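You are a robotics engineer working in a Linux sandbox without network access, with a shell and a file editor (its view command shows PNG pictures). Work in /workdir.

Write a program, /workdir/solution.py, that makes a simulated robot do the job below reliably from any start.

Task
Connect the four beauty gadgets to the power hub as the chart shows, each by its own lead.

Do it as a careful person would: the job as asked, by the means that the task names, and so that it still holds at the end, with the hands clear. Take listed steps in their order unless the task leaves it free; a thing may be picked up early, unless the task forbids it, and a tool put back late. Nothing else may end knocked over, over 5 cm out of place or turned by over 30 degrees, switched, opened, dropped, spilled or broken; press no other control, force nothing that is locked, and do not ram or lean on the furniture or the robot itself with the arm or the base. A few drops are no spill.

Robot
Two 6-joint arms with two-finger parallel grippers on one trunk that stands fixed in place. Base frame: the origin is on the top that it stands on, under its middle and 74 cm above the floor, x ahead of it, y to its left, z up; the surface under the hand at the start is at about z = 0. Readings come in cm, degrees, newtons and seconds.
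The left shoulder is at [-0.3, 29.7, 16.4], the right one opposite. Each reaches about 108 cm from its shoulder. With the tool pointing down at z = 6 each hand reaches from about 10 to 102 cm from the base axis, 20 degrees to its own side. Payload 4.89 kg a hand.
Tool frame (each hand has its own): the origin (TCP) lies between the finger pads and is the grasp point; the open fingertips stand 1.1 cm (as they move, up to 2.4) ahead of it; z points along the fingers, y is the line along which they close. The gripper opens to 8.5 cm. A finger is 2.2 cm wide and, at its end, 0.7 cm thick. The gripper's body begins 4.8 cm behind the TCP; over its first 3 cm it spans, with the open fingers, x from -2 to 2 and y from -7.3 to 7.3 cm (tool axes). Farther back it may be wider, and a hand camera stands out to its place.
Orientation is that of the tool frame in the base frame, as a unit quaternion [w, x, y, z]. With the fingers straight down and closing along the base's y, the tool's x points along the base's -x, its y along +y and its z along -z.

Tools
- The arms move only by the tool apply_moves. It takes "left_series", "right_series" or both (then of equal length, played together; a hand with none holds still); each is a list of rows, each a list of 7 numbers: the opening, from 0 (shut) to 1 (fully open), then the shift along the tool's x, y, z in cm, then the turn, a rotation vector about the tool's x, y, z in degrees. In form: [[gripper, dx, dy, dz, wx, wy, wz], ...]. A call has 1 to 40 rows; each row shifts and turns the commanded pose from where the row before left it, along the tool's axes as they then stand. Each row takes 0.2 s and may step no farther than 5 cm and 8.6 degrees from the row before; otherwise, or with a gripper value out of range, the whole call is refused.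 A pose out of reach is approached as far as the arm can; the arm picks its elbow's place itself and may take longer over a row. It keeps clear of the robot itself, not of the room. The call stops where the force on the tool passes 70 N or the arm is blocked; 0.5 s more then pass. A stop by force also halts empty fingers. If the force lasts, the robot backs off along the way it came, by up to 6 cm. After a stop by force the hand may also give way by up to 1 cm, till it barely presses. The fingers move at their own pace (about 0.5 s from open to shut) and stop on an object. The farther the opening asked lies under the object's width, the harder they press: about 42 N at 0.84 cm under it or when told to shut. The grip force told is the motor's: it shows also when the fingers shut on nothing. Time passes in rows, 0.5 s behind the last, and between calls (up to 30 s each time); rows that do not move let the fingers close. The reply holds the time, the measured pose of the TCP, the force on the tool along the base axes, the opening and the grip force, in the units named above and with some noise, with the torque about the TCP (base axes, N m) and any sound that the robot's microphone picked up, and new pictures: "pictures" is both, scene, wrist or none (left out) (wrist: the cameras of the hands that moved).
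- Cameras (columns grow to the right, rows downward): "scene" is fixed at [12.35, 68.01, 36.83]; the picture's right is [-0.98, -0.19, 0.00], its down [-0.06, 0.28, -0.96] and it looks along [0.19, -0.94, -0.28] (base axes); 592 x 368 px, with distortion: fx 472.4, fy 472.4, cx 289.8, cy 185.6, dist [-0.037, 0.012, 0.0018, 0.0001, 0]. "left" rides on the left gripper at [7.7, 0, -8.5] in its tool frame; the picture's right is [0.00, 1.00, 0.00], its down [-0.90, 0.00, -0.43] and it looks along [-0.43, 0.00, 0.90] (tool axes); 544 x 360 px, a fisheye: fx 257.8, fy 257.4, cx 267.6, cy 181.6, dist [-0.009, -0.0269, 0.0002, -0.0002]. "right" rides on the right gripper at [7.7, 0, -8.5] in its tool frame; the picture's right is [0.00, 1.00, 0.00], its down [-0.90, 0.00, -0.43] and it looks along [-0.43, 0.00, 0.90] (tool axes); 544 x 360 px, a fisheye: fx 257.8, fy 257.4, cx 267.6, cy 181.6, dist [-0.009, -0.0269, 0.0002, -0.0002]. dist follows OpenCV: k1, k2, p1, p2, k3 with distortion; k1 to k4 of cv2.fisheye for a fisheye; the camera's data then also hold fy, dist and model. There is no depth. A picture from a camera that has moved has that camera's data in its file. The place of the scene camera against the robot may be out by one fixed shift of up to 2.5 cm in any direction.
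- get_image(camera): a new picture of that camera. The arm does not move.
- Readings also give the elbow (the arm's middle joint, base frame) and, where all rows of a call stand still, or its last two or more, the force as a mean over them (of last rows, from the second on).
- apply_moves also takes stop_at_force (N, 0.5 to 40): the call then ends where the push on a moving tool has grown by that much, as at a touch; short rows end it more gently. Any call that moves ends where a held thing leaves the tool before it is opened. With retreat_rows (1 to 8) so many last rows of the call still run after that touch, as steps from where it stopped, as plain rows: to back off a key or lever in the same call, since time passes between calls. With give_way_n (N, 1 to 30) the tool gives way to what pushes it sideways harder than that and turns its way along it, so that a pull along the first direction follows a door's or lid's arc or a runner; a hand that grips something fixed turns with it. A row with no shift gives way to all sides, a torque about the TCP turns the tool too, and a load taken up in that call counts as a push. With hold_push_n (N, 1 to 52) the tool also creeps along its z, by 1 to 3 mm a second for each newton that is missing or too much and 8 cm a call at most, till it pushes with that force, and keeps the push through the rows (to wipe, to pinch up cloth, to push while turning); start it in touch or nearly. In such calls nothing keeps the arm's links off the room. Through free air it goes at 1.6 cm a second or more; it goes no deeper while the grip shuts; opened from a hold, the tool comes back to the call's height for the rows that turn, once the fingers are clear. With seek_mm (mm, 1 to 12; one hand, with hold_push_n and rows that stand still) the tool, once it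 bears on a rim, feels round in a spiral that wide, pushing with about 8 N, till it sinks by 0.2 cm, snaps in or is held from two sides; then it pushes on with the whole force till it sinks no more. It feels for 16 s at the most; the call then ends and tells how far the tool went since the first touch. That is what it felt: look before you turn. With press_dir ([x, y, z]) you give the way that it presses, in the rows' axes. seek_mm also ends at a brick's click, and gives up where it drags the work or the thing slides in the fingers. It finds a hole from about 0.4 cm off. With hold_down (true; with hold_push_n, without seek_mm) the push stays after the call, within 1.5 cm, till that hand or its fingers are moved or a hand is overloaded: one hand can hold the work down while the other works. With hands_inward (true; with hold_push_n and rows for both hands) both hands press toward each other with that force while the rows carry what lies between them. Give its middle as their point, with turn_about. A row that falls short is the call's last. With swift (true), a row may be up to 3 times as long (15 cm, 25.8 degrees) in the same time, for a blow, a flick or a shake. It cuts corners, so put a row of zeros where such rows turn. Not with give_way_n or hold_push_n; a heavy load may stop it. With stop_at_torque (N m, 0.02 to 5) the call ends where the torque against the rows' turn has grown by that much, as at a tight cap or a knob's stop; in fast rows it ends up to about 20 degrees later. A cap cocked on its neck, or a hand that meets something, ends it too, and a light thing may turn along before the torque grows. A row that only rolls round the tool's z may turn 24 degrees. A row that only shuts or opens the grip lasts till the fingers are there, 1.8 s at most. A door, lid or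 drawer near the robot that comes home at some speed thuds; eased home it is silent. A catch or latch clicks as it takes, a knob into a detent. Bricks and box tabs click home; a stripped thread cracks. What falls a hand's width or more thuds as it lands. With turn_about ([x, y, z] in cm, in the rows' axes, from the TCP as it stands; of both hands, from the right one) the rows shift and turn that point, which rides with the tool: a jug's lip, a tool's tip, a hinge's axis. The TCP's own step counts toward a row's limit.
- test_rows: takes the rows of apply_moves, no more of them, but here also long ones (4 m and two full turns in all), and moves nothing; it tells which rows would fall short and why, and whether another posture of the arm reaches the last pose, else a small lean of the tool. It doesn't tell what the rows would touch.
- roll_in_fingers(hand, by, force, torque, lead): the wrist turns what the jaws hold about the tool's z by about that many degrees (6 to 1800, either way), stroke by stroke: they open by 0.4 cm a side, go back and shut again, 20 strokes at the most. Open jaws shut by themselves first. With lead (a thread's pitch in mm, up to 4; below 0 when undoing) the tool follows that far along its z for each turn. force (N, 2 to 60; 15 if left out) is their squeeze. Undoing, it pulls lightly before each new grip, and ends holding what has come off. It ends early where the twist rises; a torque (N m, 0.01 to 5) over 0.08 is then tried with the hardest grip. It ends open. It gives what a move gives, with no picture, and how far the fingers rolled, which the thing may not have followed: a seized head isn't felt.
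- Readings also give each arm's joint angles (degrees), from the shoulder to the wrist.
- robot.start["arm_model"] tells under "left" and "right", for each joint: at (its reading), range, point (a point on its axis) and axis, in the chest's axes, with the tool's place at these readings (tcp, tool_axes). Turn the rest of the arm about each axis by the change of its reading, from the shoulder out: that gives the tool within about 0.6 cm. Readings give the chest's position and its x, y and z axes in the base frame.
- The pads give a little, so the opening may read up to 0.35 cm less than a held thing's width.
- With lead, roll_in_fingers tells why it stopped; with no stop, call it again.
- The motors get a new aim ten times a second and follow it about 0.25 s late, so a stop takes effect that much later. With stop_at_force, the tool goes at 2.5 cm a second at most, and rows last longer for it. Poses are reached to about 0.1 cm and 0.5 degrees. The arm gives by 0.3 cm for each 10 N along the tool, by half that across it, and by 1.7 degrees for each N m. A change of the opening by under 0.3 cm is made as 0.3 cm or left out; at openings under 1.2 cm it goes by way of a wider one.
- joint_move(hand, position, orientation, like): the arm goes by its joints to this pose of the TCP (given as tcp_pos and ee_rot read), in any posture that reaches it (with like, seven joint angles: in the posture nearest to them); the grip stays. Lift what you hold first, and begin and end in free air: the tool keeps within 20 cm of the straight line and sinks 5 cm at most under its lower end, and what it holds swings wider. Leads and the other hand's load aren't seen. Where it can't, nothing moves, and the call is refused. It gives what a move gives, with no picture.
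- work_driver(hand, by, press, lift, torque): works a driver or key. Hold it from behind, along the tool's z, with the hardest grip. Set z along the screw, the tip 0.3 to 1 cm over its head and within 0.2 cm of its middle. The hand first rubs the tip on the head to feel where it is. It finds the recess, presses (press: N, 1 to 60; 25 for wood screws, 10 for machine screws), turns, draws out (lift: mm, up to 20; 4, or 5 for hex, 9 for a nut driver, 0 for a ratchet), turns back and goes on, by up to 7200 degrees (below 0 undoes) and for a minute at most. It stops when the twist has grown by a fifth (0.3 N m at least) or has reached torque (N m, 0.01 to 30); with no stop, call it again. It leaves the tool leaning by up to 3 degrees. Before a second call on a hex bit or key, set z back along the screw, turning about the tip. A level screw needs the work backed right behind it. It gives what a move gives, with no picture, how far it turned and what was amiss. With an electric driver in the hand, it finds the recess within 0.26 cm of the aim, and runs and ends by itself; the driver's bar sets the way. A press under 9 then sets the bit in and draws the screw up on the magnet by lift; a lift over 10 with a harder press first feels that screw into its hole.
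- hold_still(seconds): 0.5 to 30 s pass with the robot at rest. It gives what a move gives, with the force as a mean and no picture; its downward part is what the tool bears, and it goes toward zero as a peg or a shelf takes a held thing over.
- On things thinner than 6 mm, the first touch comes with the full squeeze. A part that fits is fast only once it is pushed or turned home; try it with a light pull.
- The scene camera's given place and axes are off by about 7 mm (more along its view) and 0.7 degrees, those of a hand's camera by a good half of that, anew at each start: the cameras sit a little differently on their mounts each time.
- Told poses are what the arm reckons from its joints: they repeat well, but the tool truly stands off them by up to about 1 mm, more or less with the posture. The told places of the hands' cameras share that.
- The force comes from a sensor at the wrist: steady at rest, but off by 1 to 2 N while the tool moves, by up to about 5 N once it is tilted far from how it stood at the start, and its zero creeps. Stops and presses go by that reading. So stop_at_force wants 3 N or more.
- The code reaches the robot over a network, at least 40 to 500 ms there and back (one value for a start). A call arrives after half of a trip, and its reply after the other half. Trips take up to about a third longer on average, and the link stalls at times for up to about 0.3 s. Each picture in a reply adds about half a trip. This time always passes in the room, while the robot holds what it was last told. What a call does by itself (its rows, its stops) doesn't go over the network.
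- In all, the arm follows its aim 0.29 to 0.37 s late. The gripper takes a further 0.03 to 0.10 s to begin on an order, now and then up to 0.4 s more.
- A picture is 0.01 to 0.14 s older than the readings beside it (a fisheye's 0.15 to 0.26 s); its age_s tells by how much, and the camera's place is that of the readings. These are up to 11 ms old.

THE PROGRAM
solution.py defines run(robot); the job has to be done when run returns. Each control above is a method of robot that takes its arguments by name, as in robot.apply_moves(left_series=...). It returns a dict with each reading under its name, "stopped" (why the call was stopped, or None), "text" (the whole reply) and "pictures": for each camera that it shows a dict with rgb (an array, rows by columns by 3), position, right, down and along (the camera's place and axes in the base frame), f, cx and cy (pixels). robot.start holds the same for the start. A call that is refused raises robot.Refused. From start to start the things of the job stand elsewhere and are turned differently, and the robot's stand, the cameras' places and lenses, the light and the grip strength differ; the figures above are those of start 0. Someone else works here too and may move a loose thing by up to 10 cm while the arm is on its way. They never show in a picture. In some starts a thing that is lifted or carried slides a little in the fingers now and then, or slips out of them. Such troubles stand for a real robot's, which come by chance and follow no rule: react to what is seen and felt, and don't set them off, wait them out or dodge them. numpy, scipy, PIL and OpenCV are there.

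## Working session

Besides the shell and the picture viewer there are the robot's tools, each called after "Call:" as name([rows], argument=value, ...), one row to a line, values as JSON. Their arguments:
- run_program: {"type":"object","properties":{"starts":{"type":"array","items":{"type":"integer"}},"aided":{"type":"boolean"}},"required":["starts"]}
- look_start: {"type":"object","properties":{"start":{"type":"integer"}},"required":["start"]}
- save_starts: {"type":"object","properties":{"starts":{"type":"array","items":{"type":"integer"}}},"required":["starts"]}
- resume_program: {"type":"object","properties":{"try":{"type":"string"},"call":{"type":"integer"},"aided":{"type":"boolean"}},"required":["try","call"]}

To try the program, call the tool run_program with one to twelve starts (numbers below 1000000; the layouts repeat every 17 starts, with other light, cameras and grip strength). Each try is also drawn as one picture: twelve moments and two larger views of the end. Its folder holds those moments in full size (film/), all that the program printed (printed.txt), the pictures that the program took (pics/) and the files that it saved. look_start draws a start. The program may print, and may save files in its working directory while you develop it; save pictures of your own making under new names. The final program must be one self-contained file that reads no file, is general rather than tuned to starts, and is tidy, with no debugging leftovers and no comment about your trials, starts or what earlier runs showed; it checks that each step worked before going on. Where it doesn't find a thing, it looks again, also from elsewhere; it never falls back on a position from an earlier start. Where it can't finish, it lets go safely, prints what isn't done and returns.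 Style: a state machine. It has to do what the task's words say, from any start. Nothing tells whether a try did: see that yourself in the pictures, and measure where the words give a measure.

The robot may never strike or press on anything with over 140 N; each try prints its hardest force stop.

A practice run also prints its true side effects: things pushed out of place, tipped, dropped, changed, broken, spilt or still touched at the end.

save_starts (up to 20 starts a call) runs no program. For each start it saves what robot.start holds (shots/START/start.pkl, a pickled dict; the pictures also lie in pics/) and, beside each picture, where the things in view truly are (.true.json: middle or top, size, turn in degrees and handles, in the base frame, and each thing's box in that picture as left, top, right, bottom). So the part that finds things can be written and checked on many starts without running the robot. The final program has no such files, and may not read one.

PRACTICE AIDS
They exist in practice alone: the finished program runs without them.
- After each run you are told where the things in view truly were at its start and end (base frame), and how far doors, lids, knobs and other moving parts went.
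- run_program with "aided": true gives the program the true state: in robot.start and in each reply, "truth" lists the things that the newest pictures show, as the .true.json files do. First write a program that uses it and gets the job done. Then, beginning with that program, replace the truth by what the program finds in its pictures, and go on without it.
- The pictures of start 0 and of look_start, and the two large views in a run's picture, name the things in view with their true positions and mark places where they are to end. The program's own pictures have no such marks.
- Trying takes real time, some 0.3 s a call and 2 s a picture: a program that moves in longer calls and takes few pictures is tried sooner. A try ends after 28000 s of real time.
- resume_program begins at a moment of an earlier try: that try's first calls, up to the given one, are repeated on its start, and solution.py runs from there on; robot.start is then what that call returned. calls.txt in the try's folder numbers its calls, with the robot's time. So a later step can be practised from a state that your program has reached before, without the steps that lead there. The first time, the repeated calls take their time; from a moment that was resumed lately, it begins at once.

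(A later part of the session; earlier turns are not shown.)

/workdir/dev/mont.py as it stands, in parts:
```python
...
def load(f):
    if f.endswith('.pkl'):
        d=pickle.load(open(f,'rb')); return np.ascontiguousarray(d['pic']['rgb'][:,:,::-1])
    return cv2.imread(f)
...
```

View /tmp/last.png

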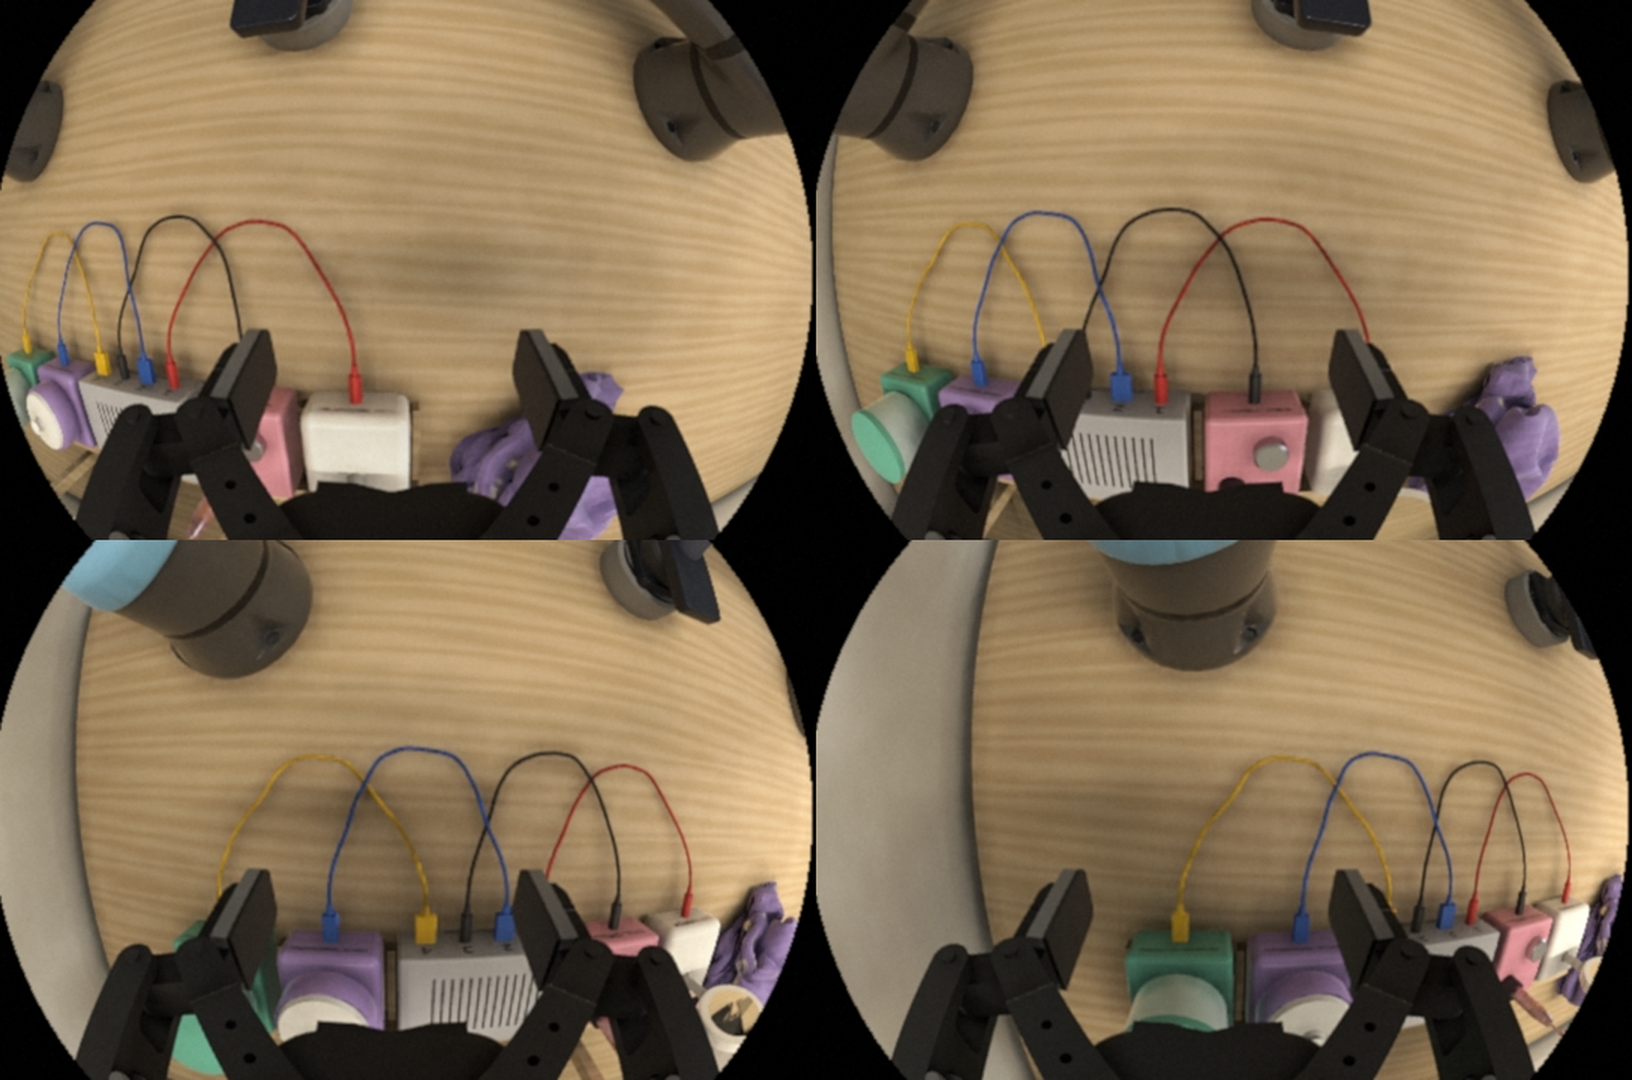

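View /tmp/z.png

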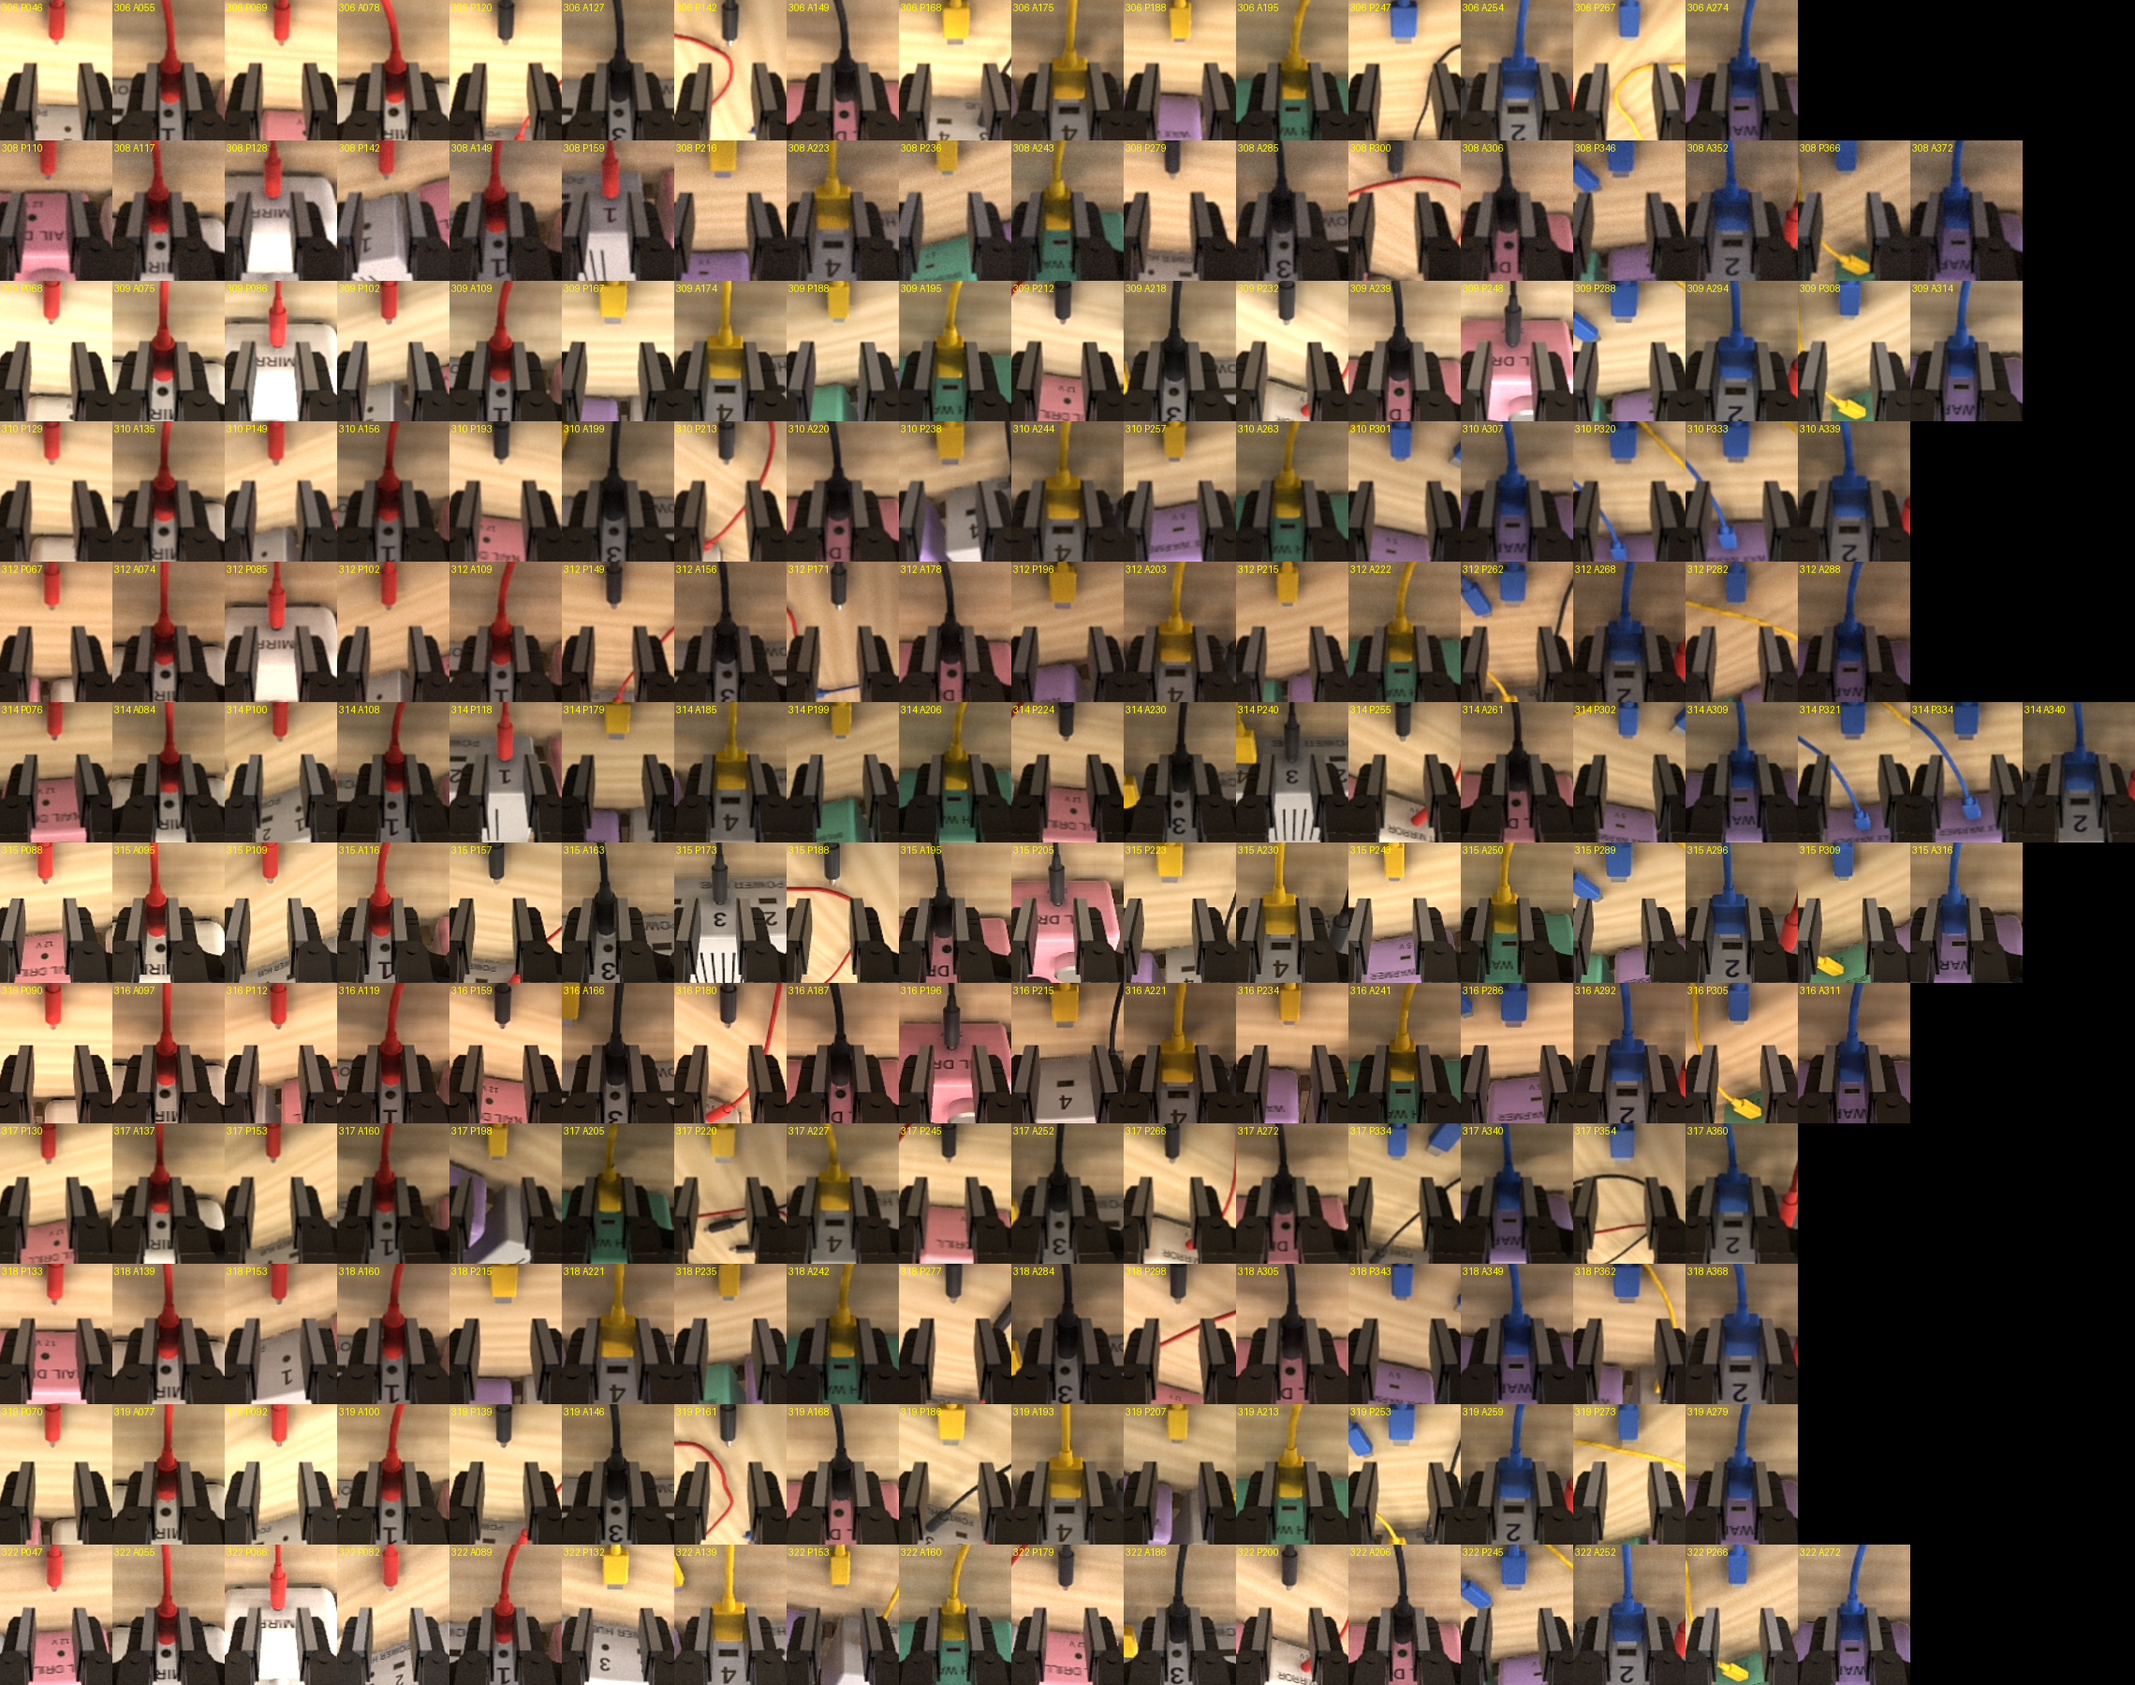

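View /tmp/sheet_1.png

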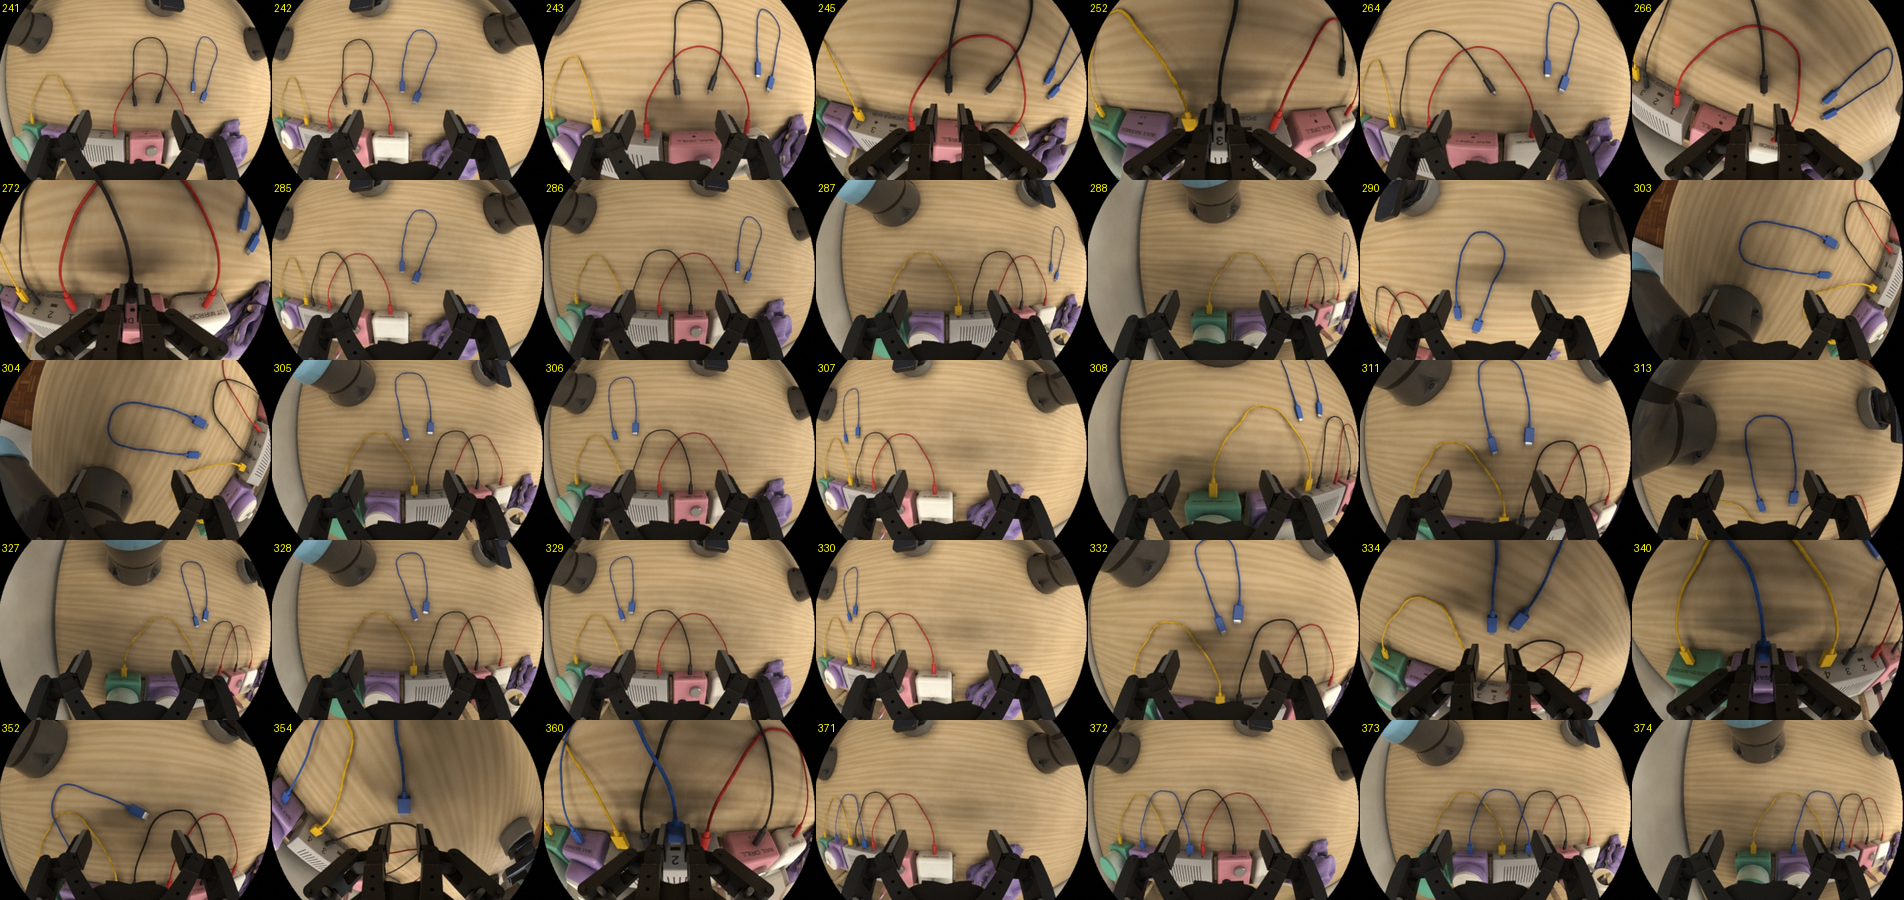

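```bash
cd /workdir; python3 - <<'E'
import glob,json
for f in sorted(glob.glob('runs/037_start317/pics/*_left.json')):
    n=int(f[-13:-10])
    if 270<n<336: p=json.load(open(f)); print(n,p['position'],p['along'],p['right'])
E
sed -n 250,305p runs/037_start317/calls.txt | tr '\n' ';'; cmp solution.py dev/solution_final3.py && echo final in place
```

```text
272 [23.74, -4.71, 11.07] [0.6498, -0.0064, -0.7601] [0.0122, 0.9999, 0.0019]
285 [21.36, 9.45, 33.05] [0.1464, 0.0022, -0.9892] [-0.0027, 1.0, 0.0018]
286 [21.37, -8.48, 33.05] [0.1461, -0.0021, -0.9892] [-0.0006, 1.0, -0.0021]
287 [21.33, -26.47, 33.12] [0.1466, -0.0015, -0.9892] [-0.0004, 1.0, -0.0016]
288 [21.27, -40.16, 33.03] [0.1502, -0.0016, -0.9886] [-0.0006, 1.0, -0.0018]
290 [13.16, 15.91, 22.01] [0.1468, -0.0001, -0.9891] [-0.001, 1.0, -0.0002]
303 [6.9, -20.65, 21.28] [0.1102, -0.3691, -0.9229] [0.9548, 0.2972, -0.0048]
304 [6.88, -20.62, 21.29] [0.1097, -0.3701, -0.9225] [0.9554, 0.2951, -0.0048]
305 [21.33, -26.52, 33.04] [0.1485, 0.0009, -0.9889] [0.0041, 1.0, 0.0017]
306 [21.3, -8.52, 33.05] [0.149, 0.0006, -0.9889] [0.0045, 1.0, 0.0012]
307 [21.35, 9.5, 33.0] [0.1488, 0.0, -0.9889] [0.0047, 1.0, 0.0007]
308 [26.43, -42.05, 21.88] [0.1486, 0.003, -0.9889] [-0.0042, 1.0, 0.0024]
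311 [19.45, -26.26, 21.95] [0.1489, 0.002, -0.9888] [-0.0041, 1.0, 0.0015]
313 [7.02, -25.57, 22.05] [0.1494, 0.0029, -0.9888] [-0.0043, 1.0, 0.0023]
327 [20.55, -41.42, 32.5] [0.1472, -0.0008, -0.9891] [-0.0516, 0.9987, -0.0085]
328 [21.3, -26.52, 33.13] [0.1454, 0.0039, -0.9894] [-0.0055, 1.0, 0.0032]
329 [21.32, -8.56, 33.1] [0.1453, 0.0039, -0.9894] [-0.0055, 1.0, 0.0031]
330 [21.23, 9.47, 33.14] [0.1515, 0.006, -0.9884] [-0.0049, 1.0, 0.0052]
332 [19.6, -23.94, 22.07] [0.1501, 0.0019, -0.9886] [-0.0023, 1.0, 0.0016]
334 [12.1, -27.88, 13.84] [0.6006, 0.2536, -0.7583] [-0.3891, 0.9212, -0.0001]
250 509.1 s apply_moves;251 511.3 s apply_moves;252 513.0 s apply_moves;253 513.7 s test_rows;254 518.1 s apply_moves;255 518.7 s test_rows;256 524.0 s apply_moves;257 525.7 s apply_moves;258 527.0 s apply_moves;259 539.9 s apply_moves;260 540.0 s test_rows;261 555.2 s apply_moves;262 568.9 s apply_moves;263 570.3 s apply_moves;264 571.4 s apply_moves;265 572.9 s apply_moves;266 573.0 s get_image;267 576.4 s apply_moves;268 578.5 s apply_moves;269 580.7 s apply_moves;270 585.2 s apply_moves;271 585.5 s test_rows;272 587.8 s apply_moves;273 588.0 s test_rows;274 589.9 s apply_moves;275 590.7 s test_rows;276 590.7 s test_rows;277 590.8 s test_rows;278 594.1 s apply_moves;279 595.9 s apply_moves;280 597.2 s apply_moves;281 610.3 s apply_moves;282 610.4 s test_rows;283 613.0 s apply_moves;284 626.7 s apply_moves;285 628.0 s apply_moves;286 629.2 s apply_moves;287 632.4 s apply_moves;288 634.5 s apply_moves;289 636.6 s apply_moves;290 638.8 s apply_moves;291 639.4 s test_rows;292 642.4 s apply_moves;293 642.6 s test_rows;294 645.4 s apply_moves;295 646.8 s apply_moves;296 648.9 s apply_moves;297 650.2 s apply_moves;298 653.2 s apply_moves;299 659.6 s apply_moves;300 661.8 s apply_moves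;301 663.2 s apply_moves;302 665.0 s apply_moves;303 666.5 s apply_moves;304 668.0 s apply_moves;305 669.4 s apply_moves;final in place
```

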